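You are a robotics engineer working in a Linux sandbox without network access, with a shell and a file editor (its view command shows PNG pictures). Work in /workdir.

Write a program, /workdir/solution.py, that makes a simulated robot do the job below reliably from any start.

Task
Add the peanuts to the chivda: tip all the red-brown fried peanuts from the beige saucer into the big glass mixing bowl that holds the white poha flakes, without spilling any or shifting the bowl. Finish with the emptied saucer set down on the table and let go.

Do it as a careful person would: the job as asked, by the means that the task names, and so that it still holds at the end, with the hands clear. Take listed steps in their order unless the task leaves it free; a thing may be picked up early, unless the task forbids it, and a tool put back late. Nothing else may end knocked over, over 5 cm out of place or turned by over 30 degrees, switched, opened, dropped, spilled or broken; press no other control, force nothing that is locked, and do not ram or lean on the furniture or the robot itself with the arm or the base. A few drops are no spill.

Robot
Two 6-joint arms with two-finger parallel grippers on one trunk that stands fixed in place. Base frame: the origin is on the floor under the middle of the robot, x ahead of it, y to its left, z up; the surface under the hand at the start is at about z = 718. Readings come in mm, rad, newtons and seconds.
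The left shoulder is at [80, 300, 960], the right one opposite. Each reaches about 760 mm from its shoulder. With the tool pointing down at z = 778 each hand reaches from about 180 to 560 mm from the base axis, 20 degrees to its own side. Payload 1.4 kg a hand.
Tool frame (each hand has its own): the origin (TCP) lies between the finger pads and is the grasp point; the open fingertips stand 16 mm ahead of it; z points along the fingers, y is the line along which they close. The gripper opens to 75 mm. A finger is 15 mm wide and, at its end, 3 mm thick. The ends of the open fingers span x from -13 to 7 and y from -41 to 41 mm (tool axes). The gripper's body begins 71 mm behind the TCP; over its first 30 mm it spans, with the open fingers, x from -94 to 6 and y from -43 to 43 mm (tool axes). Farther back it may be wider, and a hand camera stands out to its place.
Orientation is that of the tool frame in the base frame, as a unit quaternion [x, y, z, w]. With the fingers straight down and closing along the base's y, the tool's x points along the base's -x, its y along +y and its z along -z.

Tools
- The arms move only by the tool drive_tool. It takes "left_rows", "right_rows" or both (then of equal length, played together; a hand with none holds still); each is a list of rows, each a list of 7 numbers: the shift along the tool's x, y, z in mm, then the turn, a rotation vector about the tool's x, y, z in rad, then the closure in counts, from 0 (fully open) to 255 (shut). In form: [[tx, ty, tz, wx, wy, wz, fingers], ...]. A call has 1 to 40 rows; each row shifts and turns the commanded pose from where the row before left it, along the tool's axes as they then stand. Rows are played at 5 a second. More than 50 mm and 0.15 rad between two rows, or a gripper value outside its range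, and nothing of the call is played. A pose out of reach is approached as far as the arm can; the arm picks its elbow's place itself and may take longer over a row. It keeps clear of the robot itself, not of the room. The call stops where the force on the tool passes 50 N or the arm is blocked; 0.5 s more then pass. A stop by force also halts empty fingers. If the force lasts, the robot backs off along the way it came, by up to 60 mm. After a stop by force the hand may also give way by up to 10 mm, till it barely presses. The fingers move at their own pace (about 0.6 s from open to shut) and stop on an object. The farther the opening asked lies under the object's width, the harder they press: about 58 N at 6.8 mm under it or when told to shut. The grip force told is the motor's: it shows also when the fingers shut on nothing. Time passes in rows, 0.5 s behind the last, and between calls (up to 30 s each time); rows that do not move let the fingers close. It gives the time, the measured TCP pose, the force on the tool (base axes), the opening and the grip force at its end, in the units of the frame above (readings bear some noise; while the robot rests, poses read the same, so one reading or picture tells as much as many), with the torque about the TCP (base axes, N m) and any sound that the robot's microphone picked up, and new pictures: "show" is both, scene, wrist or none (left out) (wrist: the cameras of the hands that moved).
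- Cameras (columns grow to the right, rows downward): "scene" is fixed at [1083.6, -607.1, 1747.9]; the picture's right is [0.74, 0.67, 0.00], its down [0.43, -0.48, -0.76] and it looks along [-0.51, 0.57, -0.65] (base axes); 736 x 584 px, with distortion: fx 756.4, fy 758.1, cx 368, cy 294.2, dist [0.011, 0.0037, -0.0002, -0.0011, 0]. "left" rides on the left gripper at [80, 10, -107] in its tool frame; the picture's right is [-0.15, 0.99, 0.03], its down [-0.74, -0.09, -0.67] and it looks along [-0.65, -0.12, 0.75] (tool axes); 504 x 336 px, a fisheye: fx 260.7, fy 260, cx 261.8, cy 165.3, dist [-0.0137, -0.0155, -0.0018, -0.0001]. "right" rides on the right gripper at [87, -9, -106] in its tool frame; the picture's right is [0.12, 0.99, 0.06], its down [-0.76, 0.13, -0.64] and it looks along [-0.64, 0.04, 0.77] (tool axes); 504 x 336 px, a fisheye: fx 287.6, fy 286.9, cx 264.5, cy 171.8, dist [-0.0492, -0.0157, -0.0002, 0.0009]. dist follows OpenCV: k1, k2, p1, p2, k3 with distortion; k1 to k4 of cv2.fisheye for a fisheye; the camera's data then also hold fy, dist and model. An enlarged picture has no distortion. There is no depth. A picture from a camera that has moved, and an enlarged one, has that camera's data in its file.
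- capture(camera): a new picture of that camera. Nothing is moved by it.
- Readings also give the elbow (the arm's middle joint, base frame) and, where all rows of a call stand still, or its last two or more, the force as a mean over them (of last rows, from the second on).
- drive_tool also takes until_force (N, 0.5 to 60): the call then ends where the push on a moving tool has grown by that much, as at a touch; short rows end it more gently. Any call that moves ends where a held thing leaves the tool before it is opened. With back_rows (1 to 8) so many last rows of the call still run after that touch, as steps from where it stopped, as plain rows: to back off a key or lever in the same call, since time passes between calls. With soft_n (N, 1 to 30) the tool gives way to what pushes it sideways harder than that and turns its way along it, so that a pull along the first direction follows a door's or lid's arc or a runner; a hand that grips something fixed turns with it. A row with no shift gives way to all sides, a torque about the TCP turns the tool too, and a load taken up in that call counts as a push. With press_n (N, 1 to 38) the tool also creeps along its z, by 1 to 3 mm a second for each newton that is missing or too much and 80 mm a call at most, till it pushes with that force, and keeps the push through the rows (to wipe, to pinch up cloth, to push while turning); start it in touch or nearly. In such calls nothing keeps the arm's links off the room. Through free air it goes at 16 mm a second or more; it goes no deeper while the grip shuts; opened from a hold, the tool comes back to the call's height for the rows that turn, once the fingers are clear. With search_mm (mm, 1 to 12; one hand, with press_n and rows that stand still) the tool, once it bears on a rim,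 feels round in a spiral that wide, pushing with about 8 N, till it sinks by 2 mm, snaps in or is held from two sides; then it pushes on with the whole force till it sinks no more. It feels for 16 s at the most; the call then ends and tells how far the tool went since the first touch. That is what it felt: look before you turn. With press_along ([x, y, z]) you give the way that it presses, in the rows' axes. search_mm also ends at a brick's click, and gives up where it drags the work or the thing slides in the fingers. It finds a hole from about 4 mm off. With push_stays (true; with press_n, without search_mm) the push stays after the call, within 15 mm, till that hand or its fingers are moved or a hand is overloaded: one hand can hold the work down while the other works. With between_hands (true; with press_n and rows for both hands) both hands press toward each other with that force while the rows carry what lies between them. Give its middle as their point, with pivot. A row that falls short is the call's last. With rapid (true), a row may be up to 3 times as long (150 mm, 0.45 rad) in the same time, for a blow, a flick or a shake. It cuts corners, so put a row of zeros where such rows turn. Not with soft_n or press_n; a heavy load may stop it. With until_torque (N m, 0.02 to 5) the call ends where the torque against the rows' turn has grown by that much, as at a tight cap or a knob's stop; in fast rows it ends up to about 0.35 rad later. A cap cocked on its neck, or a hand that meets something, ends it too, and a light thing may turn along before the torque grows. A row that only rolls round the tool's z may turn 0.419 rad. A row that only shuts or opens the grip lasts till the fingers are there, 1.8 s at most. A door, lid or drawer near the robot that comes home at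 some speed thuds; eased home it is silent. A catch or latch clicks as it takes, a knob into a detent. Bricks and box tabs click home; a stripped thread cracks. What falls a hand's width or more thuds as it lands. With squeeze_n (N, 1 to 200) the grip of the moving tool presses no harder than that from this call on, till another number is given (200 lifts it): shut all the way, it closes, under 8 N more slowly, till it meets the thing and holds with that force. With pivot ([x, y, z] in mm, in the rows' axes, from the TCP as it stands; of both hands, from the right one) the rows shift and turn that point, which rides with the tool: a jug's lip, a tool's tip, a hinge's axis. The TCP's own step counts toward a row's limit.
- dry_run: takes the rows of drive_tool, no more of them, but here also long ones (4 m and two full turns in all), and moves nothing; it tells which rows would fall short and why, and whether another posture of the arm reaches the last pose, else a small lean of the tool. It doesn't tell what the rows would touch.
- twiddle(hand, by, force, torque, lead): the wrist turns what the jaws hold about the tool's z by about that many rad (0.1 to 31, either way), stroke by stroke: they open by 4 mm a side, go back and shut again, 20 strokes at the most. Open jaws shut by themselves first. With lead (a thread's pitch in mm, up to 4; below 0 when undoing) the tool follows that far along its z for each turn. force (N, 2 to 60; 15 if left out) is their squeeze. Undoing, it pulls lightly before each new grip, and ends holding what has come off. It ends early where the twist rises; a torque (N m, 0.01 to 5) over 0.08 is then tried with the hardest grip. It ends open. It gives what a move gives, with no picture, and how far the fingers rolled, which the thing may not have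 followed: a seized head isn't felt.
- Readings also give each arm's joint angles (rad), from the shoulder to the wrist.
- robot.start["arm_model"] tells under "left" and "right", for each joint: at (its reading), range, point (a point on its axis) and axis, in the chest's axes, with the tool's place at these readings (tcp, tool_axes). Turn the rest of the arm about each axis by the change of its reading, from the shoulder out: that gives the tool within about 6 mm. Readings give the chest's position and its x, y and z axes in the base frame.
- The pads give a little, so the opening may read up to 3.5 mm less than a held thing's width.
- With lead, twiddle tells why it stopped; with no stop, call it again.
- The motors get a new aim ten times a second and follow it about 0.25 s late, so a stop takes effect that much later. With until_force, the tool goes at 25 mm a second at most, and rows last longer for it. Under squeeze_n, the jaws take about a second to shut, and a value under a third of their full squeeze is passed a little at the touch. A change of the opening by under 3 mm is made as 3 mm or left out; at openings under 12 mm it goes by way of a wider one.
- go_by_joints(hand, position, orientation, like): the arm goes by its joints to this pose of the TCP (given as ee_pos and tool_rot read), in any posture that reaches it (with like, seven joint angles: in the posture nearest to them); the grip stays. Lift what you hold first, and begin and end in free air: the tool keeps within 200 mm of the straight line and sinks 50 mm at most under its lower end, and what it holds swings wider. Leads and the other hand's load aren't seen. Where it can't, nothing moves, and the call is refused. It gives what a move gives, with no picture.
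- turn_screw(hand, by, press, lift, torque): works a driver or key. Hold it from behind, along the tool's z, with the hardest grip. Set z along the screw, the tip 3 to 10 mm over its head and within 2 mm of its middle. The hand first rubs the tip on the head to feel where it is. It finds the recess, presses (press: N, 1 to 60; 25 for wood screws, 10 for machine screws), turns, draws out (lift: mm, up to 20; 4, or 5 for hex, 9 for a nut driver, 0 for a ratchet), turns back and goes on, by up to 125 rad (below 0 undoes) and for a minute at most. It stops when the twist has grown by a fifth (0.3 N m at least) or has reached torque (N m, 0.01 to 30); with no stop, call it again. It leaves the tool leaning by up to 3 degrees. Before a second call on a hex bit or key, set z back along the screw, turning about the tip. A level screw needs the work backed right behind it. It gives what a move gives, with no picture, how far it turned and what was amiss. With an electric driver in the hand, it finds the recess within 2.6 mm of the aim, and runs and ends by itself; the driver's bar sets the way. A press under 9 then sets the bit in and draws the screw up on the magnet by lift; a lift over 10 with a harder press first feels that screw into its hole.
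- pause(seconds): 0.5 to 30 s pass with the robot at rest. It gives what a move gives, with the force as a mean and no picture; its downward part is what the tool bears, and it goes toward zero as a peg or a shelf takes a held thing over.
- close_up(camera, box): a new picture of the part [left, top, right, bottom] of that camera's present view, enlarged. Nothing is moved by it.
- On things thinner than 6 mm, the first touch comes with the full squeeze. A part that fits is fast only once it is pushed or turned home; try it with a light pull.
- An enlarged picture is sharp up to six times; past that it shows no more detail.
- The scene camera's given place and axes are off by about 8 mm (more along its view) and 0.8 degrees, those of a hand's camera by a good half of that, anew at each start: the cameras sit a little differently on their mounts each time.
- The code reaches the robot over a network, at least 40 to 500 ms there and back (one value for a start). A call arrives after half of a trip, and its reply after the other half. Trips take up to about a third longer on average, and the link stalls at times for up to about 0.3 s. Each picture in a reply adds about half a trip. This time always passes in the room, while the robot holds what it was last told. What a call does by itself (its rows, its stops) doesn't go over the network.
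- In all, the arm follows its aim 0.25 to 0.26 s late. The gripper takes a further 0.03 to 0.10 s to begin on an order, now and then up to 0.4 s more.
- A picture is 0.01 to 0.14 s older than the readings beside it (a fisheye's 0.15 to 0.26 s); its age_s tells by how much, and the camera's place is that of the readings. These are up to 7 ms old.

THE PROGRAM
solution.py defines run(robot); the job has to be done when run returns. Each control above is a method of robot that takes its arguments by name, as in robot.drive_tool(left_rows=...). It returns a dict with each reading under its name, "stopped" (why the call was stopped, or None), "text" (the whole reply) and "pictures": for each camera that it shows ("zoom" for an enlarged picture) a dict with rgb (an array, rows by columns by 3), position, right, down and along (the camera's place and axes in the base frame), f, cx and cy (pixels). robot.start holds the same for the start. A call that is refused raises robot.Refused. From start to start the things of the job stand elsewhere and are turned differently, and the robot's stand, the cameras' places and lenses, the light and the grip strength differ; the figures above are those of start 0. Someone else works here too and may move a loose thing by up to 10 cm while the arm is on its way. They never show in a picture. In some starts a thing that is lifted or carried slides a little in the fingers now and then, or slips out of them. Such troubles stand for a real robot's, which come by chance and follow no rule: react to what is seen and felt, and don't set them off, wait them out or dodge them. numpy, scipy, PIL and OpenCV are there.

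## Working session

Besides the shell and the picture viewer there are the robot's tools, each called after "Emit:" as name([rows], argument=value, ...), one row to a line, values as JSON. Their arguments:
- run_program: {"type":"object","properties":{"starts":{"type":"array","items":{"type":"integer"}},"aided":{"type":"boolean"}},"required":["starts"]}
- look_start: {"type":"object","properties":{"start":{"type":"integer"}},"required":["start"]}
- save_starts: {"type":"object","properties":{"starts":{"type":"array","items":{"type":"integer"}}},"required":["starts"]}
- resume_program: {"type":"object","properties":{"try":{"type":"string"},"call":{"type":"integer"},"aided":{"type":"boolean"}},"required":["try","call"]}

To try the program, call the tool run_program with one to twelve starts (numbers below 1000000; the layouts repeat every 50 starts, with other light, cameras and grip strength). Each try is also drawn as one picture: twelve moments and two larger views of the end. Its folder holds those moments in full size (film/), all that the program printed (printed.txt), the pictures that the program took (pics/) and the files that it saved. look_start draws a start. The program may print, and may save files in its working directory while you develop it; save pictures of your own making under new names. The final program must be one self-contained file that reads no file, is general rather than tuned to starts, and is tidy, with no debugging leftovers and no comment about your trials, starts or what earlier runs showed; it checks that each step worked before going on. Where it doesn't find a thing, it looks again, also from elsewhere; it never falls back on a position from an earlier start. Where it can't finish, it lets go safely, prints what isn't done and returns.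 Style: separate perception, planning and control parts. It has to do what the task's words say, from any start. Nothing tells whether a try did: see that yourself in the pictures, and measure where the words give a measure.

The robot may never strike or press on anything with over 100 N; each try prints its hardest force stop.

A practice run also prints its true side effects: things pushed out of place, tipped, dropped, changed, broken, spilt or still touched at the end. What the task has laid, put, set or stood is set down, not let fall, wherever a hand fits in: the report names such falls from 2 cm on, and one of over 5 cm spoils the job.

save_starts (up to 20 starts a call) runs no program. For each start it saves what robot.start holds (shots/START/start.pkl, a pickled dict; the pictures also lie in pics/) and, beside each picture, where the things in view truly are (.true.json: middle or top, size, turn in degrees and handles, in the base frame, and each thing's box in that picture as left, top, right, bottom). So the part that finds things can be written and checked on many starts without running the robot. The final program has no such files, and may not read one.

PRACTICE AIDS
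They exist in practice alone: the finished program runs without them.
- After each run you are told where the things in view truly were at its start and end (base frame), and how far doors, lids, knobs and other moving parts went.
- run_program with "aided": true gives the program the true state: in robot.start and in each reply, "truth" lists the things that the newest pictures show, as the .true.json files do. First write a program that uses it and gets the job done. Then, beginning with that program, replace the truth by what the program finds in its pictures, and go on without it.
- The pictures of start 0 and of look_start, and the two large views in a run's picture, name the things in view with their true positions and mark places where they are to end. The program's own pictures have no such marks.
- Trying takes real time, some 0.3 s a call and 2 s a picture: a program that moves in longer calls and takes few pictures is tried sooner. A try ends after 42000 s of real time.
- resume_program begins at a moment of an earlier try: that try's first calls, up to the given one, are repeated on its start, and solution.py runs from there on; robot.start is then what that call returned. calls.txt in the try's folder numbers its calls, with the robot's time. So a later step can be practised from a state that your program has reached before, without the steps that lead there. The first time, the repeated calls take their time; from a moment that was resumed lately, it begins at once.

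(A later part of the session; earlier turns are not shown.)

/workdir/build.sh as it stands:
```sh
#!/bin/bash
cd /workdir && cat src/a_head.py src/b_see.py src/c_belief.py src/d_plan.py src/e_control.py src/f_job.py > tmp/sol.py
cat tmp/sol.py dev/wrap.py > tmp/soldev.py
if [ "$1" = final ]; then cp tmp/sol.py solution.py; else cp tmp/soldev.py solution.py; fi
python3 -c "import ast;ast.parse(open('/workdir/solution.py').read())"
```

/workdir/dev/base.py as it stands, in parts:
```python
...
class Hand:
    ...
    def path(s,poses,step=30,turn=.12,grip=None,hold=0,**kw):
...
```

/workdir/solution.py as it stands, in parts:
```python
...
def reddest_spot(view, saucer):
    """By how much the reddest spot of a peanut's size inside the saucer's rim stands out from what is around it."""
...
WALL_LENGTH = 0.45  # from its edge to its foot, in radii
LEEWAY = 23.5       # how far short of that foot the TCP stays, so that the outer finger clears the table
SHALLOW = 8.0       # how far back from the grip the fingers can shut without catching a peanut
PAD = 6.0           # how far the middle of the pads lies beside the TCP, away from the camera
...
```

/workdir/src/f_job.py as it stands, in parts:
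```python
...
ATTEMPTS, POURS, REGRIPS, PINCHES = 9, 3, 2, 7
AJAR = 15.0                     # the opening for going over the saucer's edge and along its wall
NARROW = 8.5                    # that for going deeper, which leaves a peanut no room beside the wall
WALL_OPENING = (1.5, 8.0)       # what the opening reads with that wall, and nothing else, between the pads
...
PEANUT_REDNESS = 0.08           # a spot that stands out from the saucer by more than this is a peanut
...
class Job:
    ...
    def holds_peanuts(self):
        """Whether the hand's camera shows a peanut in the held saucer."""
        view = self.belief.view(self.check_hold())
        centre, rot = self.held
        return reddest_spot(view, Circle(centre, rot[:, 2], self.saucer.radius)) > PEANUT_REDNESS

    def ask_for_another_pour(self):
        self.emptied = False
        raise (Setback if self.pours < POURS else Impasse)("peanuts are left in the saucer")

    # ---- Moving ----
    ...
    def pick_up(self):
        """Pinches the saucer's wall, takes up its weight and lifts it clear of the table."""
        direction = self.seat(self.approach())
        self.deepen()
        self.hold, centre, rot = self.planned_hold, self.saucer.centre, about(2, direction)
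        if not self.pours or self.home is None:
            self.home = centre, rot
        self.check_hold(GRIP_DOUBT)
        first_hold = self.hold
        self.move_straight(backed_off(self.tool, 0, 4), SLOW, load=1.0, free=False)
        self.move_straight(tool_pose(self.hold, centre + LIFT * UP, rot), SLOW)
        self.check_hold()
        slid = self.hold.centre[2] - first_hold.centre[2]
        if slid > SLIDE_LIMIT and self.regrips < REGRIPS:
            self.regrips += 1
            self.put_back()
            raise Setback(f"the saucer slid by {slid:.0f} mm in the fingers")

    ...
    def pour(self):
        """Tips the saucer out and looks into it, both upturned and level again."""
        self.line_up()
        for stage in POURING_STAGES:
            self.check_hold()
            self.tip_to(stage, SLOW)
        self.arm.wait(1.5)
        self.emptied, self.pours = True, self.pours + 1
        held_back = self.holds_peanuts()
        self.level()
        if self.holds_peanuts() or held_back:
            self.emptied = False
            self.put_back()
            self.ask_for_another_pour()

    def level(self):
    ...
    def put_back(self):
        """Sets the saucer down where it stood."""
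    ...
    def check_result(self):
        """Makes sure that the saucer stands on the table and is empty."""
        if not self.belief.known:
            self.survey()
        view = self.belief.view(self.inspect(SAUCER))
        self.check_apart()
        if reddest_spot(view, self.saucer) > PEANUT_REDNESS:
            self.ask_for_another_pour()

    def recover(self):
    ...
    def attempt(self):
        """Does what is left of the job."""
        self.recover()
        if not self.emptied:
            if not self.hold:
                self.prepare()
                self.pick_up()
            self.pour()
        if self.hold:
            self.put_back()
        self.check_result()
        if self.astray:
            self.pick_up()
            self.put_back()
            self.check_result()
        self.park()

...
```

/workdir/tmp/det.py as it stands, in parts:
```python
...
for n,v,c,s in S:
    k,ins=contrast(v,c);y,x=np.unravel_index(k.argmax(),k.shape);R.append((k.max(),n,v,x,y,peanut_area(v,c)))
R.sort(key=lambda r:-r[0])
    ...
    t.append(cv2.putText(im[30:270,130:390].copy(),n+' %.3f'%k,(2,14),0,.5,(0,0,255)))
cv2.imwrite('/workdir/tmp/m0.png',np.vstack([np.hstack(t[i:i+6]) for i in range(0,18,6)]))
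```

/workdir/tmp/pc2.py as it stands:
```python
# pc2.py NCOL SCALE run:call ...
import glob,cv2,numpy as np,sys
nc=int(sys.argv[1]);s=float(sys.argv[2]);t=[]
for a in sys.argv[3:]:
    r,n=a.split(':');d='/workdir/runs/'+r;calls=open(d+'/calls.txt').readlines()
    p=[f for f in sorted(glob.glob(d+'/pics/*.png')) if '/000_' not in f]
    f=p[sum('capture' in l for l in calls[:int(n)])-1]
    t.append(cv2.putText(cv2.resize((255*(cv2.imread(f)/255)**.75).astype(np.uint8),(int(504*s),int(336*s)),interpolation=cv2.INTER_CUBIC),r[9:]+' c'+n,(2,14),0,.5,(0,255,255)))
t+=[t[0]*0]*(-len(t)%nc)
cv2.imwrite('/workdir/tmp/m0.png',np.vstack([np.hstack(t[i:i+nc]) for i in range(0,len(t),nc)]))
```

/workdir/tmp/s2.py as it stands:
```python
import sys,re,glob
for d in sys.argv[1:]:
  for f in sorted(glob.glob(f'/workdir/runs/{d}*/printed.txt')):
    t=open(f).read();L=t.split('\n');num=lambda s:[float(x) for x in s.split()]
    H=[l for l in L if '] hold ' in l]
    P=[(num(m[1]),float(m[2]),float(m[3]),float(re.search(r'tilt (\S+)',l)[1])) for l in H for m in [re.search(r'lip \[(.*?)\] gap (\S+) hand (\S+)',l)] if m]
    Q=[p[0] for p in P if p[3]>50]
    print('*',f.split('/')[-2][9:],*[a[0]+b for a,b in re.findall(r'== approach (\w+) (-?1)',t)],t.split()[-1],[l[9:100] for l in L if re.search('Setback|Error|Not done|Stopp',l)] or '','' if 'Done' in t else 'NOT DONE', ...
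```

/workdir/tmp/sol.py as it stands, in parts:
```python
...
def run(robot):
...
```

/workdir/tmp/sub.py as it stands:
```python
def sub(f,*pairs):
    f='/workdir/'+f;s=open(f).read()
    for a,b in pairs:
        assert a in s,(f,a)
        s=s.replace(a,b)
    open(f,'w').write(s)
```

View /workdir/tmp/m0.png

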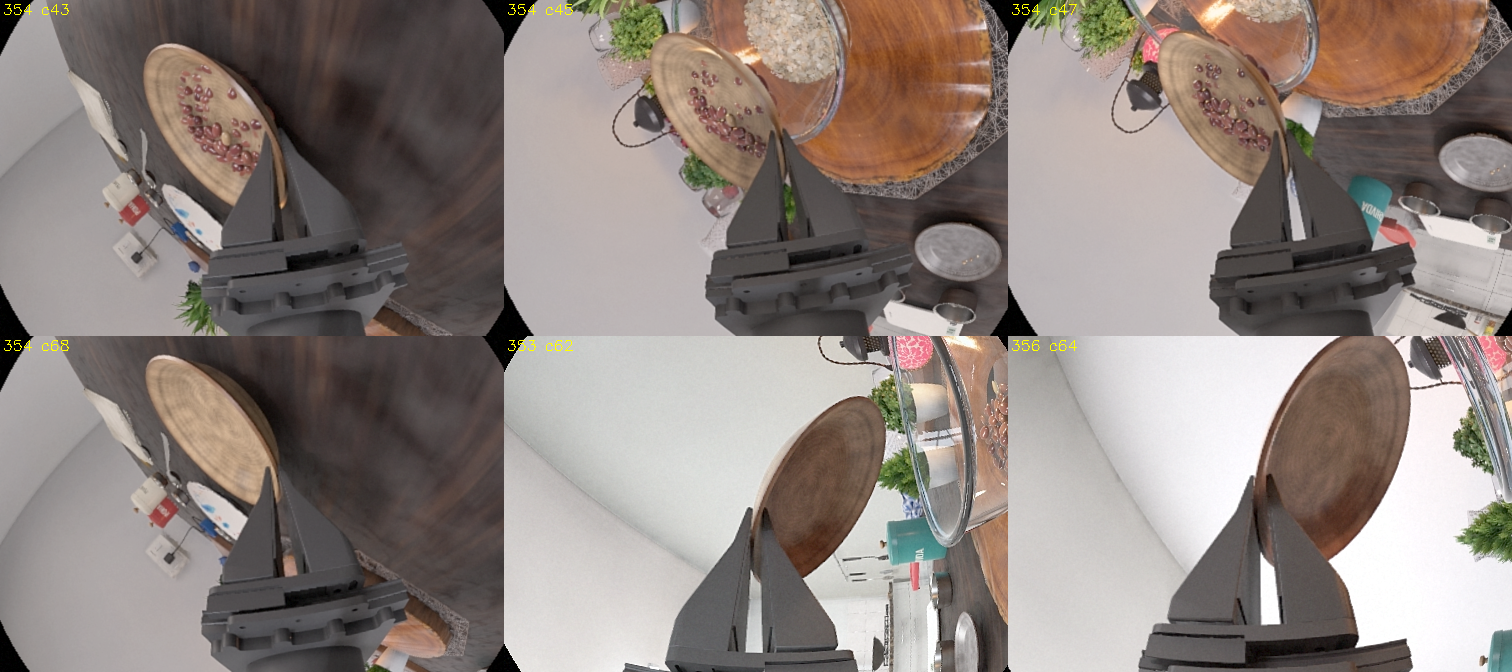

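```bash
cd /workdir && sed -i 's/peanut_area(v,c)/0/; s/R\[:18\]/R[4:16]/; s/range(0,18,6)/range(0,12,6)/' tmp/det.py && python3 tmp/det.py tset tset2 | tail -1
```

```text
[0.01714179 0.02753416 0.04056384 0.05273498]
```

View /workdir/tmp/m0.png

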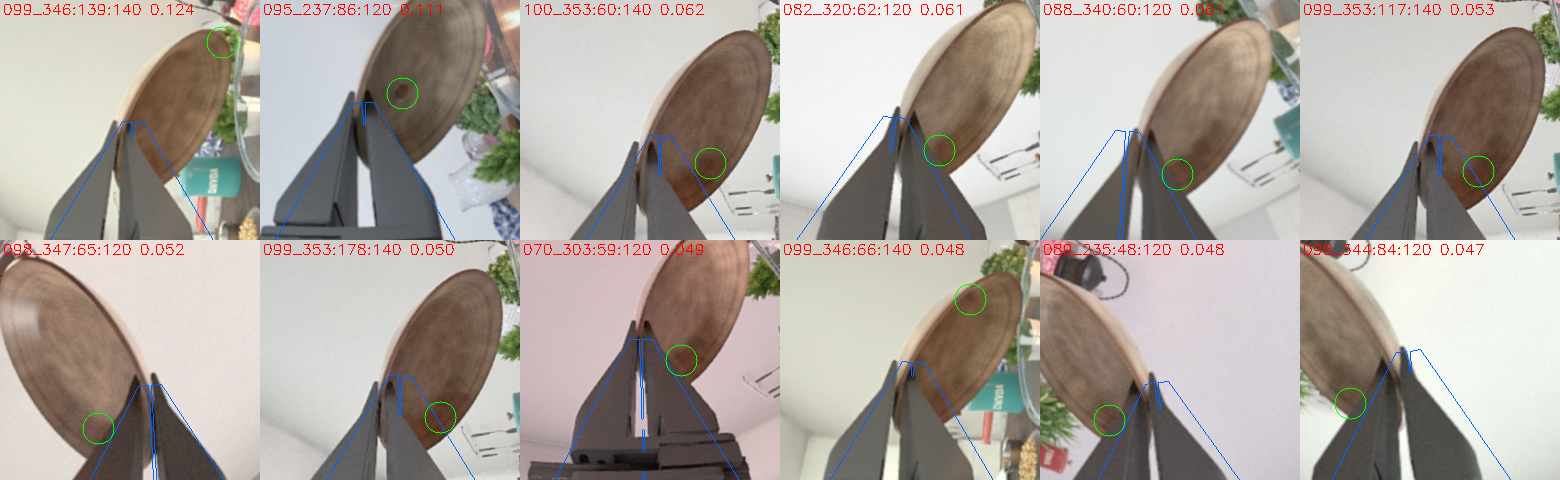

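```bash
cd /workdir && cat > tmp/e3.py <<'EOF'
import sys; sys.path.insert(0,'tmp')
from sub import sub
sub('src/f_job.py',
('        if not self.pours or self.home is None:\n','        if not self.emptied:\n'),
('''    def ask_for_another_pour(self):
        self.emptied = False
        raise (Setback if self.pours < POURS else Impasse)("peanuts are left in the saucer")
''','''    def check_emptied(self):
        if not self.emptied:
            raise (Setback if self.pours < POURS else Impasse)("peanuts are left in the saucer")
'''),
('''        """Tips the saucer out and looks into it, both upturned and level again."""''',
 '''        """Tips the saucer out and looks into it. A peanut that the fingers hold back is freed by setting it down."""'''),
('''        if self.holds_peanuts() or held_back:
            self.emptied = False
            self.put_back()
            self.ask_for_another_pour()
''','''        if self.holds_peanuts() or held_back:
            self.emptied = False
            self.put_back()
        self.check_emptied()
'''),
('''        if reddest_spot(view, self.saucer) > PEANUT_REDNESS:
            self.ask_for_another_pour()
''','''        self.emptied = reddest_spot(view, self.saucer) <= PEANUT_REDNESS
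        self.check_emptied()
'''))
sub('src/f_job.py',('A peanut that the fingers hold back is freed by setting it down.','If the fingers hold a peanut back, sets it down to take it anew.'))
EOF
python3 tmp/e3.py && ./build.sh && rm -rf src_100 && cp -r src src_100 && sed -i 's/^NARROW = 8.5 /NARROW = 10.5 /; s/^LEEWAY = 23.5/LEEWAY = 22.5/; s/^SHALLOW = 8.0/SHALLOW = 9.0/' solution.py && grep -n "^NARROW\|^LEEWAY" solution.py && grep -n -A16 "def pour" src/f_job.py
```

```text
659:LEEWAY = 22.5       # how far short of that foot the TCP stays, so that the outer finger clears the table
1008:NARROW = 10.5                    # that for going deeper, which leaves a peanut no room beside the wall
299:    def pour(self):
300-        """Tips the saucer out and looks into it. If the fingers hold a peanut back, sets it down to take it anew."""
301-        self.line_up()
302-        for stage in POURING_STAGES:
303-            self.check_hold()
304-            self.tip_to(stage, SLOW)
305-        self.arm.wait(1.5)
306-        self.emptied, self.pours = True, self.pours + 1
307-        held_back = self.holds_peanuts()
308-        self.level()
309-        if self.holds_peanuts() or held_back:
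310-            self.emptied = False
311-            self.put_back()
312-        self.check_emptied()
313-
314-    def level(self):
315-        if self.tipping and self.tipping.stage:
```

Emit:
run_program(starts=[353,303], aided=true)

```text
start 353: the program ran to its end; ended at 150 s after 77 calls; force stops 0; side effects: none; picture: runs/101_start353/film.png
truly, at the start (base frame, mm): saucer of fried peanuts middle [419.0, -180.0, 741.0], turned -52.0 degrees; glass mixing bowl middle [709.0, 58.0, 791.0], turned -4.0 degrees; saucer of chana dal middle [552.0, 365.0, 738.0], turned -127.0 degrees; spoon middle [577.0, -325.0, 735.0], turned -14.0 degrees; teaspoon middle [573.0, -386.0, 734.0], turned -19.0 degrees; steel snack bowl middle [543.0, 511.0, 747.0], turned -124.0 degrees; flowered plate middle [665.0, -170.0, 739.0], turned -60.0 degrees; salt cup middle [712.0, -322.0, 738.0], turned -86.0 degrees; napkin middle [633.0, -531.0, 729.0], its own corners [[534.0, -437.0, 728.0], [534.0, -443.0, 729.0], [541.0, -441.0, 730.0], [544.0, -438.0, 731.0]], 26% lying open; kitchen scale tare button middle [519.0, 641.0, 745.0], slid to -0.0 (shut 0.0, open 2.0); steel snack bowl middle [693.0, 515.0, 747.0], turned -113.0 degrees; round wooden board middle [702.0, 93.0, 739.0], turned -88.0 degrees; openwork place mat middle [723.0, 96.0, 728.0], turned -88.0 degrees; turmeric cup middle [761.0, -477.0, 738.0], turned -101.0 degrees; chilli cup middle [811.0, -318.0, 738.0], turned -106.0 degrees; artificial fir tree middle [815.0, 248.0, 807.0], turned -88.0 degrees
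truly, at the end (base frame, mm): saucer of fried peanuts middle [414.0, -177.0, 741.0], turned -50.0 degrees; glass mixing bowl middle [709.0, 58.0, 791.0], turned -4.0 degrees; saucer of chana dal middle [552.0, 365.0, 738.0], turned -127.0 degrees
truly, parts that move: kitchen scale tare button slides from 0 (shut) to 2 (open) mm: -0 at the start, -0 to -0 on the way, -0 at the end
                                                                                                                                                                                                                                                                                                                                                                                                                                                                                                                                                                                                                                                                                                                                                                                                                                                                                                                                                                                                                                                                                                                                                                                                                                                                                                                                                                                                                                                                                                                                                                                                                                                                                                                                                                                                                                                                                                                                                                                                                                                                                        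                                                                                                                                                                                                                                                                                                                                                                                                                                                                                                  end 149.5

start 303: the program ran to its end; ended at 161 s after 66 calls; force stops 0; side effects: none; picture: runs/101_start303/film.png
truly, at the start (base frame, mm): saucer of fried peanuts middle [419.0, -180.0, 741.0], turned -52.0 degrees; glass mixing bowl middle [709.0, 58.0, 791.0], turned -4.0 degrees; saucer of chana dal middle [552.0, 365.0, 738.0], turned -127.0 degrees; spoon middle [577.0, -325.0, 735.0], turned -14.0 degrees; teaspoon middle [573.0, -386.0, 734.0], turned -19.0 degrees; steel snack bowl middle [543.0, 511.0, 747.0], turned -124.0 degrees; flowered plate middle [665.0, -170.0, 739.0], turned -60.0 degrees; salt cup middle [712.0, -322.0, 738.0], turned -86.0 degrees; napkin middle [633.0, -531.0, 729.0], its own corners [[534.0, -437.0, 728.0], [534.0, -443.0, 729.0], [541.0, -441.0, 730.0], [544.0, -438.0, 731.0]], 26% lying open; kitchen scale tare button middle [519.0, 641.0, 745.0], slid to -0.0 (shut 0.0, open 2.0); steel snack bowl middle [693.0, 515.0, 747.0], turned -113.0 degrees; round wooden board middle [702.0, 93.0, 739.0], turned -88.0 degrees; openwork place mat middle [723.0, 96.0, 728.0], turned -88.0 degrees; turmeric cup middle [761.0, -477.0, 738.0], turned -101.0 degrees; chilli cup middle [811.0, -318.0, 738.0], turned -106.0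 degrees; artificial fir tree middle [815.0, 248.0, 807.0], turned -88.0 degrees
truly, at the end (base frame, mm): saucer of fried peanuts middle [415.0, -170.0, 741.0], turned -54.0 degrees; glass mixing bowl middle [709.0, 58.0, 791.0], turned -4.0 degrees; saucer of chana dal middle [552.0, 365.0, 738.0], turned -127.0 degrees
truly, parts that move: kitchen scale tare button slides from 0 (shut) to 2 (open) mm: -0 at the start, -0 to -0 on the way, -0 at the end
                                                                                                                                                                                                                                                                                                                                                                                                                                                                                                                                                                                                                                                                                                                                                                                                                                                                                                                                                                                                                                                                                                                                                                                                                                                                                                                                                                                                                                                                                                                                                                                                                                                                                                                                                                                                                                                                                                                                                                                                       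                                                                                                                                                                                                                                                                                                                                                                                                                                                                                                                                                                                   end 160.9
```

```bash
cd /workdir && ./build.sh final && python3 tmp/s2.py 101
```

```text
* 303 l-1 160.9   A 37 9 20 seat 3.5 | b 10 10 10 10 7 7 7 4 4 4 4 5 1 1 | gap 32 44 lip [-15.0, -2.0, 12.0]
* 353 r1 149.5   A 51 17 15 seat 5.1 4.5 3.9 | b 7 7 4 5 6 7 9 8 7 7 7 7 5 5 | gap 26 43 lip [-12.0, 7.0, 6.0]
```

```bash
cd /workdir && ./build.sh && sed -i 's/for stage in POURING_STAGES:/for stage in POURING_STAGES if self.pours else (5.2,):/' solution.py && grep -c "5.2,)" solution.py
```

```text
1
```

Emit:
run_program(starts=[355], aided=true)

```text
start 355: the program ran to its end; ended at 337 s after 146 calls; force stops 0; side effects: none; picture: runs/102_start355/film.png
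truly, at the start (base frame, mm): saucer of fried peanuts middle [378.0, -117.0, 712.0], turned -140.0 degrees; glass mixing bowl middle [720.0, 155.0, 760.0], turned -89.0 degrees; steel snack bowl middle [499.0, 523.0, 718.0], turned -100.0 degrees; teaspoon middle [613.0, -339.0, 705.0], turned 2.0 degrees; saucer of chana dal middle [609.0, 439.0, 709.0], turned -56.0 degrees; spoon middle [638.0, -241.0, 707.0], turned -29.0 degrees; napkin middle [688.0, -454.0, 700.0], its own corners [[584.0, -372.0, 699.0], [585.0, -378.0, 700.0], [591.0, -375.0, 701.0], [594.0, -372.0, 702.0]], 26% lying open; round wooden board middle [701.0, 154.0, 710.0], turned -83.0 degrees; steel snack bowl middle [618.0, 573.0, 718.0], turned -79.0 degrees; flowered plate middle [688.0, -103.0, 709.0], turned -55.0 degrees; openwork place mat middle [721.0, 159.0, 699.0], turned -83.0 degrees; kitchen scale tare button middle [496.0, 652.0, 716.0], slid to -0.0 (shut 0.0, open 2.0); artificial fir tree middle [796.0, 313.0, 775.0], turned -83.0 degrees; salt cup middle [787.0, -314.0, 709.0], turned -123.0 degrees
truly, at the end (base frame, mm): saucer of fried peanuts middle [377.0, -110.0, 712.0], turned -135.0 degrees; glass mixing bowl middle [720.0, 155.0, 760.0], turned -89.0 degrees
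truly, parts that move: kitchen scale tare button slides from 0 (shut) to 2 (open) mm: -0 at the start, -0 to -0 on the way, -0 at the end
                                                                                                                                                                                                                                                                                                                                                                                                                                                                                                                                                                                                                                                                                                                                                                                                                                                                                                                                                                                                                                                                                                                                                                                                                                                                                                                                                                                                                                                                                                                                                                                                                                                                                                                                                                                                                                                                                                                                                                                                                                                                                                                                                                                                                                                                                                                                                     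                                                                                                                                                                                                                                     end 336.4
```

```bash
cd /workdir && ./build.sh final && python3 tmp/s2.py 102
```

```text
* 355 l-1 l-1 336.4 ['peanuts are left in the saucer']  A 52 10 100 28 11 13 seat 4.8 4.8 3.3 4.8 4.8 3.7 | b 7 7 7 7 7 3 4 4 4 4 4 4 4 4 4 4 4 3 3 4 4 4 4 | gap 26 40 lip [-14.0, -3.0, 13.0]
```

```bash
cd /workdir && python3 - <<'EOF'
import re,subprocess
a=[re.match(r'\[\s*(\d+)',l)[1] for l in open('/workdir/runs/102_start355/printed.txt') if 'area' in l]
subprocess.run(['python3','tmp/pc2.py','3','1']+['102_start355:'+x for x in a])
EOF
```

```text
(no output)
```

View /workdir/tmp/m0.png

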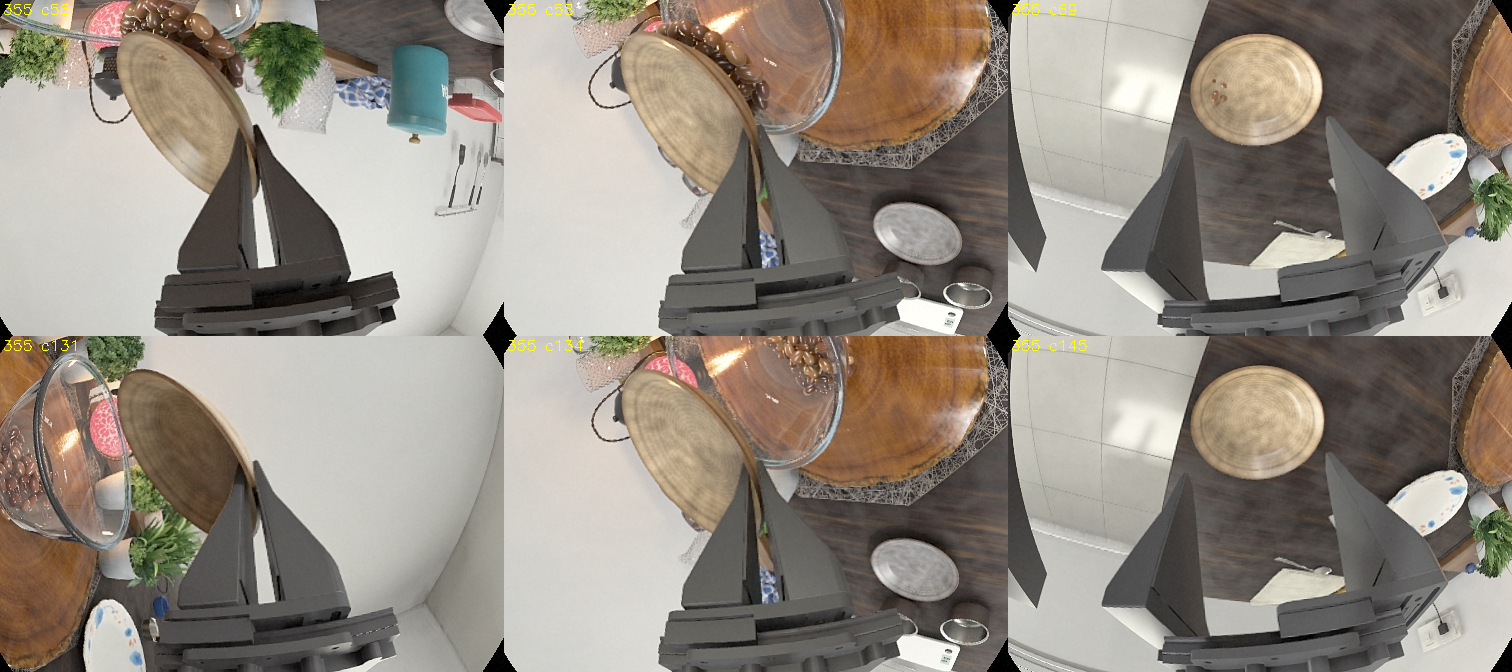

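```bash
cd /workdir && ./build.sh final && md5sum solution.py && grep -c "truth\|pickle\|open(" solution.py; ls runs shots | grep -E "start(3[6-9][0-9]|4[0-9][0-9])$|^(3[6-9][0-9]|4[0-9][0-9])$"; python3 -m pyflakes solution.py 2>&1 | head
```

```text
ddd06925748107378cb21d02257ea4c7  solution.py
0
python3.13: No module named pyflakes
```

Emit:
run_program(starts=[360,361,362,363,364,365,366,367,368,369,370,371])

```text
start 360: the program ran to its end; ended at 155 s after 72 calls; force stops 0; side effects: none; picture: runs/103_start360/film.png
truly, at the start (base frame, mm): saucer of fried peanuts middle [414.0, -81.0, 862.0], turned -46.0 degrees; glass mixing bowl middle [818.0, 256.0, 920.0], turned 145.0 degrees; napkin middle [690.0, -426.0, 849.0], its own corners [[585.0, -313.0, 847.0], [585.0, -320.0, 849.0], [593.0, -318.0, 850.0], [597.0, -315.0, 851.0]], 26% lying open; spoon middle [687.0, -169.0, 857.0], turned -3.0 degrees; teaspoon middle [727.0, -256.0, 855.0], turned -31.0 degrees; round wooden board middle [813.0, 269.0, 861.0], turned -92.0 degrees; saucer of chana dal middle [702.0, 595.0, 859.0], turned -45.0 degrees; salt cup middle [833.0, -239.0, 859.0], turned -100.0 degrees; openwork place mat middle [836.0, 271.0, 848.0], turned -92.0 degrees
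truly, at the end (base frame, mm): saucer of fried peanuts middle [406.0, -72.0, 862.0], turned -40.0 degrees; glass mixing bowl middle [818.0, 256.0, 920.0], turned 145.0 degrees; napkin middle [690.0, -426.0, 849.0], its own corners [[585.0, -313.0, 847.0], [585.0, -320.0, 849.0], [593.0, -318.0, 850.0], [597.0, -315.0, 851.0]], 26% lying open
Done: the saucer was tipped out over the bowl and stands empty on the table.

start 361: the program ran to its end; ended at 168 s after 89 calls; force stops 0; side effects: none; picture: runs/103_start361/film.png
truly, at the start (base frame, mm): saucer of fried peanuts middle [475.0, -119.0, 824.0], turned 121.0 degrees; glass mixing bowl middle [795.0, 140.0, 880.0], turned 130.0 degrees; spoon middle [713.0, -299.0, 818.0], turned 18.0 degrees; teaspoon middle [720.0, -371.0, 816.0], turned 14.0 degrees; saucer of chana dal middle [701.0, 500.0, 821.0], turned -58.0 degrees; flowered plate middle [752.0, -131.0, 821.0], turned -60.0 degrees; napkin middle [720.0, -535.0, 811.0], its own corners [[608.0, -431.0, 809.0], [608.0, -438.0, 811.0], [616.0, -435.0, 812.0], [619.0, -432.0, 813.0]], 26% lying open; steel snack bowl middle [609.0, 653.0, 831.0], turned -109.0 degrees; round wooden board middle [792.0, 162.0, 822.0], turned -88.0 degrees
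truly, at the end (base frame, mm): saucer of fried peanuts middle [469.0, -110.0, 824.0], turned 121.0 degrees; glass mixing bowl middle [795.0, 140.0, 880.0], turned 130.0 degrees
Done: the saucer was tipped out over the bowl and stands empty on the table.

start 362: the program ran to its end; ended at 152 s after 79 calls; force stops 0; side effects: none; picture: runs/103_start362/film.png
truly, at the start (base frame, mm): saucer of fried peanuts middle [339.0, -152.0, 752.0], turned 51.0 degrees; glass mixing bowl middle [677.0, 6.0, 803.0], turned 119.0 degrees; spoon middle [525.0, -358.0, 747.0], turned -18.0 degrees; steel snack bowl middle [527.0, 455.0, 758.0], turned -152.0 degrees; flowered plate middle [595.0, -216.0, 750.0], turned -68.0 degrees; teaspoon middle [543.0, -442.0, 745.0], turned 3.0 degrees; saucer of chana dal middle [655.0, 338.0, 749.0], turned -132.0 degrees; napkin middle [517.0, -571.0, 740.0], its own corners [[430.0, -465.0, 739.0], [429.0, -471.0, 740.0], [436.0, -470.0, 741.0], [440.0, -467.0, 742.0]], 26% lying open; kitchen scale tare button middle [571.0, 589.0, 757.0], slid to -0.0 (shut 0.0, open 2.0); salt cup middle [700.0, -439.0, 749.0], turned -108.0 degrees; artificial spider plant middle [751.0, -171.0, 833.0], turned -96.0 degrees; steel snack bowl middle [713.0, 467.0, 758.0], turned -92.0 degrees; round wooden board middle [667.0, 40.0, 750.0], turned -96.0 degrees; chilli cup middle [781.0, -295.0, 749.0], turned -115.0 degrees; openwork place mat middle [688.0, 40.0, 739.0], turned -96.0 degrees; artificial fir tree middle [798.0, 179.0, 818.0], turned -96.0 degrees
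truly, at the end (base frame, mm): saucer of fried peanuts middle [342.0, -144.0, 752.0], turned 54.0 degrees; glass mixing bowl middle [677.0, 6.0, 803.0], turned 119.0 degrees; steel snack bowl middle [527.0, 455.0, 758.0], turned -152.0 degrees; napkin middle [517.0, -571.0, 740.0], its own corners [[430.0, -465.0, 739.0], [429.0, -471.0, 740.0], [436.0, -470.0, 741.0], [440.0, -467.0, 742.0]], 26% lying open
truly, parts that move: kitchen scale tare button slides from 0 (shut) to 2 (open) mm: -0 at the start, -0 to -0 on the way, -0 at the end
Done: the saucer was tipped out over the bowl and stands empty on the table.

start 363: the program ran to its end; ended at 139 s after 71 calls; force stops 0; side effects: none; picture: runs/103_start363/film.png
truly, at the start (base frame, mm): saucer of fried peanuts middle [371.0, -83.0, 753.0], turned 67.0 degrees; glass mixing bowl middle [682.0, 178.0, 804.0], turned -29.0 degrees; saucer of chana dal middle [538.0, 457.0, 750.0], turned -90.0 degrees; spoon middle [586.0, -247.0, 748.0], turned 1.0 degrees; teaspoon middle [621.0, -316.0, 746.0], turned 18.0 degrees; napkin middle [627.0, -439.0, 741.0], its own corners [[524.0, -352.0, 740.0], [525.0, -358.0, 741.0], [531.0, -356.0, 742.0], [534.0, -353.0, 744.0]], 26% lying open; steel snack bowl middle [447.0, 577.0, 760.0], turned -99.0 degrees; round wooden board middle [660.0, 177.0, 752.0], turned -85.0 degrees; openwork place mat middle [680.0, 181.0, 740.0], turned -85.0 degrees; flowered plate middle [638.0, -83.0, 751.0], turned -57.0 degrees; salt cup middle [723.0, -225.0, 750.0], turned -59.0 degrees; artificial fir tree middle [762.0, 335.0, 823.0], turned -85.0 degrees; steel snack bowl middle [621.0, 581.0, 760.0], turned -63.0 degrees; kitchen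 scale tare button middle [409.0, 688.0, 758.0], slid to -0.0 (shut 0.0, open 2.0); turmeric cup middle [782.0, -347.0, 750.0], turned -141.0 degrees; chilli cup middle [758.0, -157.0, 750.0], turned -37.0 degrees
truly, at the end (base frame, mm): saucer of fried peanuts middle [373.0, -76.0, 753.0], turned 69.0 degrees; glass mixing bowl middle [682.0, 178.0, 804.0], turned -29.0 degrees; saucer of chana dal middle [538.0, 457.0, 750.0], turned -90.0 degrees
truly, parts that move: kitchen scale tare button slides from 0 (shut) to 2 (open) mm: -0 at the start, -0 to -0 on the way, -0 at the end
Done: the saucer was tipped out over the bowl and stands empty on the table.

start 364: the program ran to its end; ended at 172 s after 96 calls; force stops 0; side effects: none; picture: runs/103_start364/film.png
truly, at the start (base frame, mm): saucer of fried peanuts middle [302.0, -230.0, 803.0], turned -165.0 degrees; glass mixing bowl middle [714.0, 61.0, 858.0], turned -73.0 degrees; spoon middle [529.0, -337.0, 797.0], turned 0.0 degrees; saucer of chana dal middle [556.0, 406.0, 800.0], turned -35.0 degrees; teaspoon middle [586.0, -423.0, 795.0], turned -14.0 degrees; flowered plate middle [624.0, -183.0, 801.0], turned -65.0 degrees; steel snack bowl middle [540.0, 554.0, 810.0], turned -92.0 degrees; napkin middle [557.0, -571.0, 790.0], its own corners [[458.0, -460.0, 789.0], [457.0, -467.0, 790.0], [465.0, -465.0, 791.0], [469.0, -463.0, 793.0]], 26% lying open; salt cup middle [714.0, -363.0, 800.0], turned -86.0 degrees; round wooden board middle [688.0, 97.0, 801.0], turned -93.0 degrees; openwork place mat middle [710.0, 98.0, 789.0], turned -93.0 degrees; turmeric cup middle [737.0, -474.0, 800.0], turned -130.0 degrees; chilli cup middle [795.0, -272.0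, 800.0], turned -99.0 degrees; artificial spider plant middle [790.0, -127.0, 894.0], turned -93.0 degrees; kitchen scale tare button middle [557.0, 686.0, 808.0], slid to -0.0 (shut 0.0, open 2.0); artificial fir tree middle [823.0, 254.0, 875.0], turned -93.0 degrees
truly, at the end (base frame, mm): saucer of fried peanuts middle [306.0, -227.0, 803.0], turned -165.0 degrees; glass mixing bowl middle [714.0, 61.0, 858.0], turned -73.0 degrees
truly, parts that move: kitchen scale tare button slides from 0 (shut) to 2 (open) mm: -0 at the start, -0 to -0 on the way, -0 at the end
Done: the saucer was tipped out over the bowl and stands empty on the table.

start 365: the program ran to its end; ended at 178 s after 76 calls; force stops 0; side effects: none; picture: runs/103_start365/film.png
truly, at the start (base frame, mm): saucer of fried peanuts middle [338.0, -68.0, 783.0], turned -7.0 degrees; glass mixing bowl middle [726.0, 164.0, 835.0], turned -142.0 degrees; saucer of chana dal middle [560.0, 437.0, 780.0], turned -85.0 degrees; spoon middle [606.0, -281.0, 778.0], turned 22.0 degrees; teaspoon middle [667.0, -337.0, 776.0], turned 1.0 degrees; napkin middle [669.0, -474.0, 771.0], its own corners [[563.0, -384.0, 770.0], [563.0, -390.0, 771.0], [570.0, -388.0, 772.0], [573.0, -385.0, 773.0]], 26% lying open; round wooden board middle [703.0, 162.0, 782.0], turned -85.0 degrees; steel snack bowl middle [530.0, 611.0, 790.0], turned -135.0 degrees; flowered plate middle [680.0, -106.0, 781.0], turned -57.0 degrees; steel snack bowl middle [647.0, 558.0, 790.0], turned -95.0 degrees; openwork place mat middle [723.0, 166.0, 770.0], turned -85.0 degrees; artificial fir tree middle [807.0, 325.0, 852.0], turned -85.0 degrees; chilli cup middle [789.0, -209.0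, 780.0], turned -102.0 degrees; salt cup middle [802.0, -321.0, 780.0], turned -130.0 degrees; kitchen scale tare button middle [496.0, 723.0, 788.0], slid to -0.0 (shut 0.0, open 2.0)
truly, at the end (base frame, mm): saucer of fried peanuts middle [339.0, -64.0, 783.0], turned -2.0 degrees; glass mixing bowl middle [726.0, 164.0, 835.0], turned -142.0 degrees; saucer of chana dal middle [560.0, 437.0, 780.0], turned -85.0 degrees
truly, parts that move: kitchen scale tare button slides from 0 (shut) to 2 (open) mm: -0 at the start, -0 to -0 on the way, -0 at the end
Done: the saucer was tipped out over the bowl and stands empty on the table.

start 366: the program ran to its end; ended at 154 s after 65 calls; force stops 0; side effects: none; picture: runs/103_start366/film.png
truly, at the start (base frame, mm): saucer of fried peanuts middle [351.0, -96.0, 741.0], turned -146.0 degrees; glass mixing bowl middle [623.0, 42.0, 791.0], turned 127.0 degrees; saucer of chana dal middle [518.0, 339.0, 738.0], turned -105.0 degrees; spoon middle [516.0, -341.0, 736.0], turned -18.0 degrees; teaspoon middle [488.0, -399.0, 734.0], turned -25.0 degrees; flowered plate middle [572.0, -211.0, 739.0], turned -65.0 degrees; steel snack bowl middle [489.0, 475.0, 747.0], turned -136.0 degrees; salt cup middle [639.0, -412.0, 738.0], turned -91.0 degrees; steel snack bowl middle [638.0, 455.0, 747.0], turned -104.0 degrees; napkin middle [510.0, -564.0, 729.0], its own corners [[420.0, -463.0, 728.0], [420.0, -469.0, 729.0], [427.0, -467.0, 730.0], [430.0, -465.0, 732.0]], 26% lying open; kitchen scale tare button middle [487.0, 594.0, 746.0], slid to -0.0 (shut 0.0, open 2.0); chilli cup middle [708.0, -279.0, 738.0], turned -94.0 degrees; artificial spider plant middle [723.0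, -160.0, 819.0], turned -93.0 degrees; round wooden board middle [631.0, 44.0, 739.0], turned -93.0 degrees; artificial fir tree middle [754.0, 187.0, 809.0], turned -93.0 degrees; openwork place mat middle [651.0, 45.0, 728.0], turned -93.0 degrees
truly, at the end (base frame, mm): saucer of fried peanuts middle [350.0, -100.0, 741.0], turned -146.0 degrees; glass mixing bowl middle [623.0, 42.0, 791.0], turned 127.0 degrees; saucer of chana dal middle [518.0, 339.0, 738.0], turned -105.0 degrees; steel snack bowl middle [489.0, 475.0, 747.0], turned -136.0 degrees; teaspoon middle [488.0, -399.0, 734.0], turned -25.0 degrees; napkin middle [510.0, -564.0, 729.0], its own corners [[420.0, -463.0, 728.0], [420.0, -469.0, 729.0], [427.0, -467.0, 730.0], [430.0, -465.0, 732.0]], 26% lying open
truly, parts that move: kitchen scale tare button slides from 0 (shut) to 2 (open) mm: -0 at the start, -0 to -0 on the way, -0 at the end
Done: the saucer was tipped out over the bowl and stands empty on the table.

start 367: the program ran to its end; ended at 148 s after 74 calls; force stops 0; side effects: none; picture: runs/103_start367/film.png
truly, at the start (base frame, mm): saucer of fried peanuts middle [387.0, -37.0, 847.0], turned 164.0 degrees; glass mixing bowl middle [763.0, 95.0, 904.0], turned 133.0 degrees; spoon middle [636.0, -350.0, 841.0], turned -10.0 degrees; teaspoon middle [640.0, -409.0, 839.0], turned -24.0 degrees; flowered plate middle [689.0, -178.0, 845.0], turned -68.0 degrees; napkin middle [604.0, -568.0, 834.0], its own corners [[508.0, -451.0, 833.0], [507.0, -458.0, 834.0], [515.0, -456.0, 835.0], [519.0, -454.0, 836.0]], 26% lying open; steel snack bowl middle [627.0, 564.0, 855.0], turned -128.0 degrees; saucer of chana dal middle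 [763.0, 426.0, 844.0], turned -130.0 degrees; salt cup middle [783.0, -427.0, 844.0], turned -146.0 degrees; round wooden board middle [767.0, 104.0, 846.0], turned -96.0 degrees; chilli cup middle [825.0, -258.0, 844.0], turned -142.0 degrees; sugar cup middle [827.0, -353.0, 845.0], turned -67.0 degrees; openwork place mat middle [789.0, 104.0, 833.0], turned -96.0 degrees
truly, at the end (base frame, mm): saucer of fried peanuts middle [390.0, -36.0, 847.0], turned 178.0 degrees; glass mixing bowl middle [763.0, 95.0, 904.0], turned 133.0 degrees; spoon middle [636.0, -350.0, 841.0], turned -10.0 degrees; teaspoon middle [640.0, -409.0, 839.0], turned -24.0 degrees; napkin middle [604.0, -568.0, 834.0], its own corners [[508.0, -451.0, 833.0], [507.0, -458.0, 834.0], [515.0, -456.0, 835.0], [519.0, -454.0, 836.0]], 26% lying open
Done: the saucer was tipped out over the bowl and stands empty on the table.

start 368: the program ran to its end; ended at 140 s after 64 calls; force stops 0; side effects: none; picture: runs/103_start368/film.png
truly, at the start (base frame, mm): saucer of fried peanuts middle [332.0, -89.0, 823.0], turned 111.0 degrees; glass mixing bowl middle [715.0, 70.0, 879.0], turned -84.0 degrees; saucer of chana dal middle [569.0, 387.0, 819.0], turned -63.0 degrees; spoon middle [566.0, -357.0, 817.0], turned -30.0 degrees; steel snack bowl middle [536.0, 532.0, 830.0], turned -39.0 degrees; flowered plate middle [661.0, -200.0, 820.0], turned -61.0 degrees; teaspoon middle [647.0, -464.0, 816.0], turned 6.0 degrees; napkin middle [621.0, -596.0, 810.0], its own corners [[514.0, -491.0, 808.0], [514.0, -498.0, 810.0], [521.0, -496.0, 811.0], [525.0, -493.0, 812.0]], 26% lying open; round wooden board middle [706.0, 87.0, 821.0], turned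 -89.0 degrees; kitchen scale tare button middle [519.0, 661.0, 828.0], slid to -0.0 (shut 0.0, open 2.0); steel snack bowl middle [709.0, 525.0, 830.0], turned -46.0 degrees; salt cup middle [772.0, -426.0, 820.0], turned -126.0 degrees; openwork place mat middle [729.0, 90.0, 809.0], turned -89.0 degrees; chilli cup middle [823.0, -320.0, 820.0], turned -121.0 degrees; artificial fir tree middle [831.0, 255.0, 898.0], turned -89.0 degrees; artificial spider plant middle [824.0, -132.0, 907.0], turned -89.0 degrees
truly, at the end (base frame, mm): saucer of fried peanuts middle [331.0, -83.0, 823.0], turned 111.0 degrees; glass mixing bowl middle [715.0, 70.0, 879.0], turned -84.0 degrees; saucer of chana dal middle [569.0, 387.0, 819.0], turned -63.0 degrees; spoon middle [566.0, -357.0, 817.0], turned -30.0 degrees; steel snack bowl middle [536.0, 532.0, 830.0], turned -39.0 degrees; napkin middle [621.0, -596.0, 810.0], its own corners [[514.0, -491.0, 808.0], [514.0, -498.0, 810.0], [521.0, -496.0, 811.0], [525.0, -493.0, 812.0]], 26% lying open
truly, parts that move: kitchen scale tare button slides from 0 (shut) to 2 (open) mm: -0 at the start, -0 to -0 on the way, -0 at the end
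Done: the saucer was tipped out over the bowl and stands empty on the table.

start 369: the program ran to its end; ended at 132 s after 64 calls; force stops 0; side effects: none; picture: runs/103_start369/film.png
truly, at the start (base frame, mm): saucer of fried peanuts middle [402.0, 18.0, 778.0], turned -4.0 degrees; glass mixing bowl middle [739.0, 174.0, 829.0], turned -47.0 degrees; spoon middle [570.0, -247.0, 773.0], turned 14.0 degrees; saucer of chana dal middle [611.0, 434.0, 775.0], turned -138.0 degrees; teaspoon middle [631.0, -321.0, 771.0], turned -4.0 degrees; napkin middle [636.0, -460.0, 766.0], its own corners [[539.0, -363.0, 765.0], [539.0, -369.0, 766.0], [546.0, -367.0, 767.0], [549.0, -365.0, 768.0]], 26% lying open; steel snack bowl middle [567.0, 582.0, 785.0], turned -73.0 degrees; flowered plate middle [677.0, -99.0, 776.0], turned -62.0 degrees; round wooden board middle [721.0, 162.0, 777.0], turned -90.0 degrees; salt cup middle [757.0, -322.0, 775.0], turned -48.0 degrees; openwork place mat middle [742.0, 165.0, 765.0], turned -90.0 degrees; steel snack bowl middle [704.0, 576.0, 785.0], turned -72.0 degrees; kitchen scale tare button middle [548.0, 703.0, 782.0], slid to -0.0 (shut 0.0, open 2.0); artificial fir tree middle [837.0, 314.0, 848.0], turned -90.0 degrees; turmeric cup middle [807.0, -450.0, 775.0], turned -149.0 degrees
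truly, at the end (base frame, mm): saucer of fried peanuts middle [396.0, 23.0, 778.0], turned -1.0 degrees; glass mixing bowl middle [739.0, 174.0, 829.0], turned -47.0 degrees; spoon middle [570.0, -247.0, 773.0], turned 14.0 degrees; saucer of chana dal middle [611.0, 434.0, 775.0], turned -138.0 degrees
truly, parts that move: kitchen scale tare button slides from 0 (shut) to 2 (open) mm: -0 at the start, -0 to -0 on the way, -0 at the end
Done: the saucer was tipped out over the bowl and stands empty on the table.

start 370: the program ran to its end; ended at 151 s after 85 calls; force stops 0; side effects: none; picture: runs/103_start370/film.png
truly, at the start (base frame, mm): saucer of fried peanuts middle [380.0, -49.0, 784.0], turned 164.0 degrees; glass mixing bowl middle [677.0, 19.0, 836.0], turned 68.0 degrees; saucer of chana dal middle [546.0, 335.0, 781.0], turned -47.0 degrees; spoon middle [497.0, -379.0, 778.0], turned -25.0 degrees; teaspoon middle [478.0, -440.0, 777.0], turned -22.0 degrees; flowered plate middle [595.0, -216.0, 781.0], turned -66.0 degrees; steel snack bowl middle [520.0, 496.0, 791.0], turned -103.0 degrees; salt cup middle [641.0, -376.0, 781.0], turned -140.0 degrees; napkin middle [528.0, -580.0, 772.0], its own corners [[436.0, -475.0, 770.0], [435.0, -481.0, 772.0], [443.0, -479.0, 772.0], [446.0, -477.0, 774.0]], 26% lying open; steel snack bowl middle [658.0, 474.0, 791.0], turned -148.0 degrees; kitchen scale tare button middle [529.0, 614.0, 788.0], slid to -0.0 (shut 0.0, open 2.0); chilli cup middle [750.0, -302.0, 781.0], turned -95.0 degrees; artificial spider plant middle [752.0, -165.0, 863.0], turned -94.0 degrees; round wooden board middle [659.0, 47.0, 783.0], turned -94.0 degrees; turmeric cup middle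 [690.0, -508.0, 781.0], turned -131.0 degrees; openwork place mat middle [680.0, 48.0, 771.0], turned -94.0 degrees
truly, at the end (base frame, mm): saucer of fried peanuts middle [377.0, -50.0, 784.0], turned 170.0 degrees; glass mixing bowl middle [677.0, 19.0, 836.0], turned 68.0 degrees; spoon middle [497.0, -379.0, 778.0], turned -25.0 degrees; teaspoon middle [478.0, -440.0, 777.0], turned -22.0 degrees; saucer of chana dal middle [546.0, 335.0, 781.0], turned -47.0 degrees; steel snack bowl middle [520.0, 496.0, 791.0], turned -103.0 degrees; flowered plate middle [595.0, -216.0, 781.0], turned -66.0 degrees; napkin middle [528.0, -580.0, 772.0], its own corners [[436.0, -475.0, 770.0], [435.0, -481.0, 772.0], [443.0, -479.0, 772.0], [446.0, -477.0, 774.0]], 26% lying open; salt cup middle [641.0, -376.0, 781.0], turned -140.0 degrees
truly, parts that move: kitchen scale tare button slides from 0 (shut) to 2 (open) mm: -0 at the start, -0 to -0 on the way, -0 at the end
Done: the saucer was tipped out over the bowl and stands empty on the table.

start 371: the program ran to its end; ended at 134 s after 64 calls; force stops 0; side effects: none; picture: runs/103_start371/film.png
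truly, at the start (base frame, mm): saucer of fried peanuts middle [383.0, -148.0, 714.0], turned 167.0 degrees; glass mixing bowl middle [716.0, 77.0, 763.0], turned 14.0 degrees; saucer of chana dal middle [593.0, 337.0, 712.0], turned -65.0 degrees; steel snack bowl middle [529.0, 494.0, 721.0], turned -121.0 degrees; teaspoon middle [594.0, -402.0, 707.0], turned 2.0 degrees; spoon middle [626.0, -302.0, 710.0], turned -19.0 degrees; flowered plate middle [674.0, -179.0, 712.0], turned -61.0 degrees; steel snack bowl middle [682.0, 459.0, 721.0], turned -125.0 degrees; napkin middle [642.0, -527.0, 703.0], its own corners [[546.0, -436.0, 702.0], [546.0, -442.0, 703.0], [553.0, -440.0, 704.0], [556.0, -438.0, 705.0]], 26% lying open; kitchen scale tare button middle [520.0, 618.0, 719.0], slid to -0.0 (shut 0.0, open 2.0); round wooden board middle [711.0, 73.0, 713.0], turned -89.0 degrees; openwork place mat middle [731.0, 76.0, 702.0], turned -89.0 degrees; salt cup middle [804.0, -360.0, 712.0], turned -97.0 degrees
truly, at the end (base frame, mm): saucer of fried peanuts middle [379.0, -139.0, 714.0], turned 170.0 degrees; glass mixing bowl middle [716.0, 77.0, 763.0], turned 14.0 degrees
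truly, parts that move: kitchen scale tare button slides from 0 (shut) to 2 (open) mm: -0 at the start, -0 to -0 on the way, -0 at the end
Done: the saucer was tipped out over the bowl and stands empty on the table.
```

```bash
cd /workdir && cat runs/103*/printed.txt | sort | uniq -c; cat tmp/ends.py; python3 tmp/ends.py 103 && cat > tmp/tilts2.py <<'EOF'
# upturned saucer after the last pour, and the saucer on the table at the end
import glob,cv2,numpy as np,sys
t=[]
for r in sys.argv[2:]:
  for d in sorted(glob.glob(f'/workdir/runs/{r}_*')):
    calls=open(d+'/calls.txt').readlines();N=[i for i,l in enumerate(calls) if 'pause' in l]
    if not N: continue
    allp=[f for f in sorted(glob.glob(d+'/pics/*.png')) if '/000_' not in f];k=sum('capture' in l for l in calls[:N[-1]])
    g=lambda f:(255*(cv2.imread(f)/255)**.7).astype(np.uint8)
    t.append(cv2.putText(np.hstack([g(allp[k])[0:270,90:420],g(allp[-1])[0:270,160:360]]),d.split('/')[-1].replace('start',''),(2,14),0,.5,(0,0,255)))
t+=[t[0]*0]*(-len(t)%3)
cv2.imwrite(f'/workdir/tmp/{sys.argv[1]}.png',np.vstack([np.hstack(t[i:i+3]) for i in range(0,len(t),3)]))
EOF
python3 tmp/tilts2.py m2 103
```

```text
     12 Done: the saucer was tipped out over the bowl and stands empty on the table.
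import glob,cv2,numpy as np,sys
t=[];u=[]
for d in sorted(glob.glob(f'/workdir/runs/{sys.argv[1]}_*')):
    F=sorted(glob.glob(d+'/film/*.png')+glob.glob(d+'/film/*.jpg'));im=cv2.imread(F[11])
    t.append(cv2.putText(cv2.resize(im,(500,397),interpolation=cv2.INTER_AREA),d[-3:],(2,14),0,.5,(0,255,255)))
    calls=open(d+'/calls.txt').readlines();n=max(i for i,l in enumerate(calls) if 'pause' in l)
    p=[f for f in sorted(glob.glob(d+'/pics/*.png')) if '/000_' not in f]
    im=cv2.imread(p[sum('capture' in l for l in calls[:n])])
    u.append(cv2.putText(cv2.resize(im,(500,333)),d[-3:],(2,14),0,.5,(0,255,255)))
for k,a in enumerate((t,u)):
    a+=[a[0]*0]*(-len(a)%4)
    cv2.imwrite(f'/workdir/tmp/m{k}.png',np.vstack([np.hstack(a[i:i+4]) for i in range(0,len(a),4)]))
```

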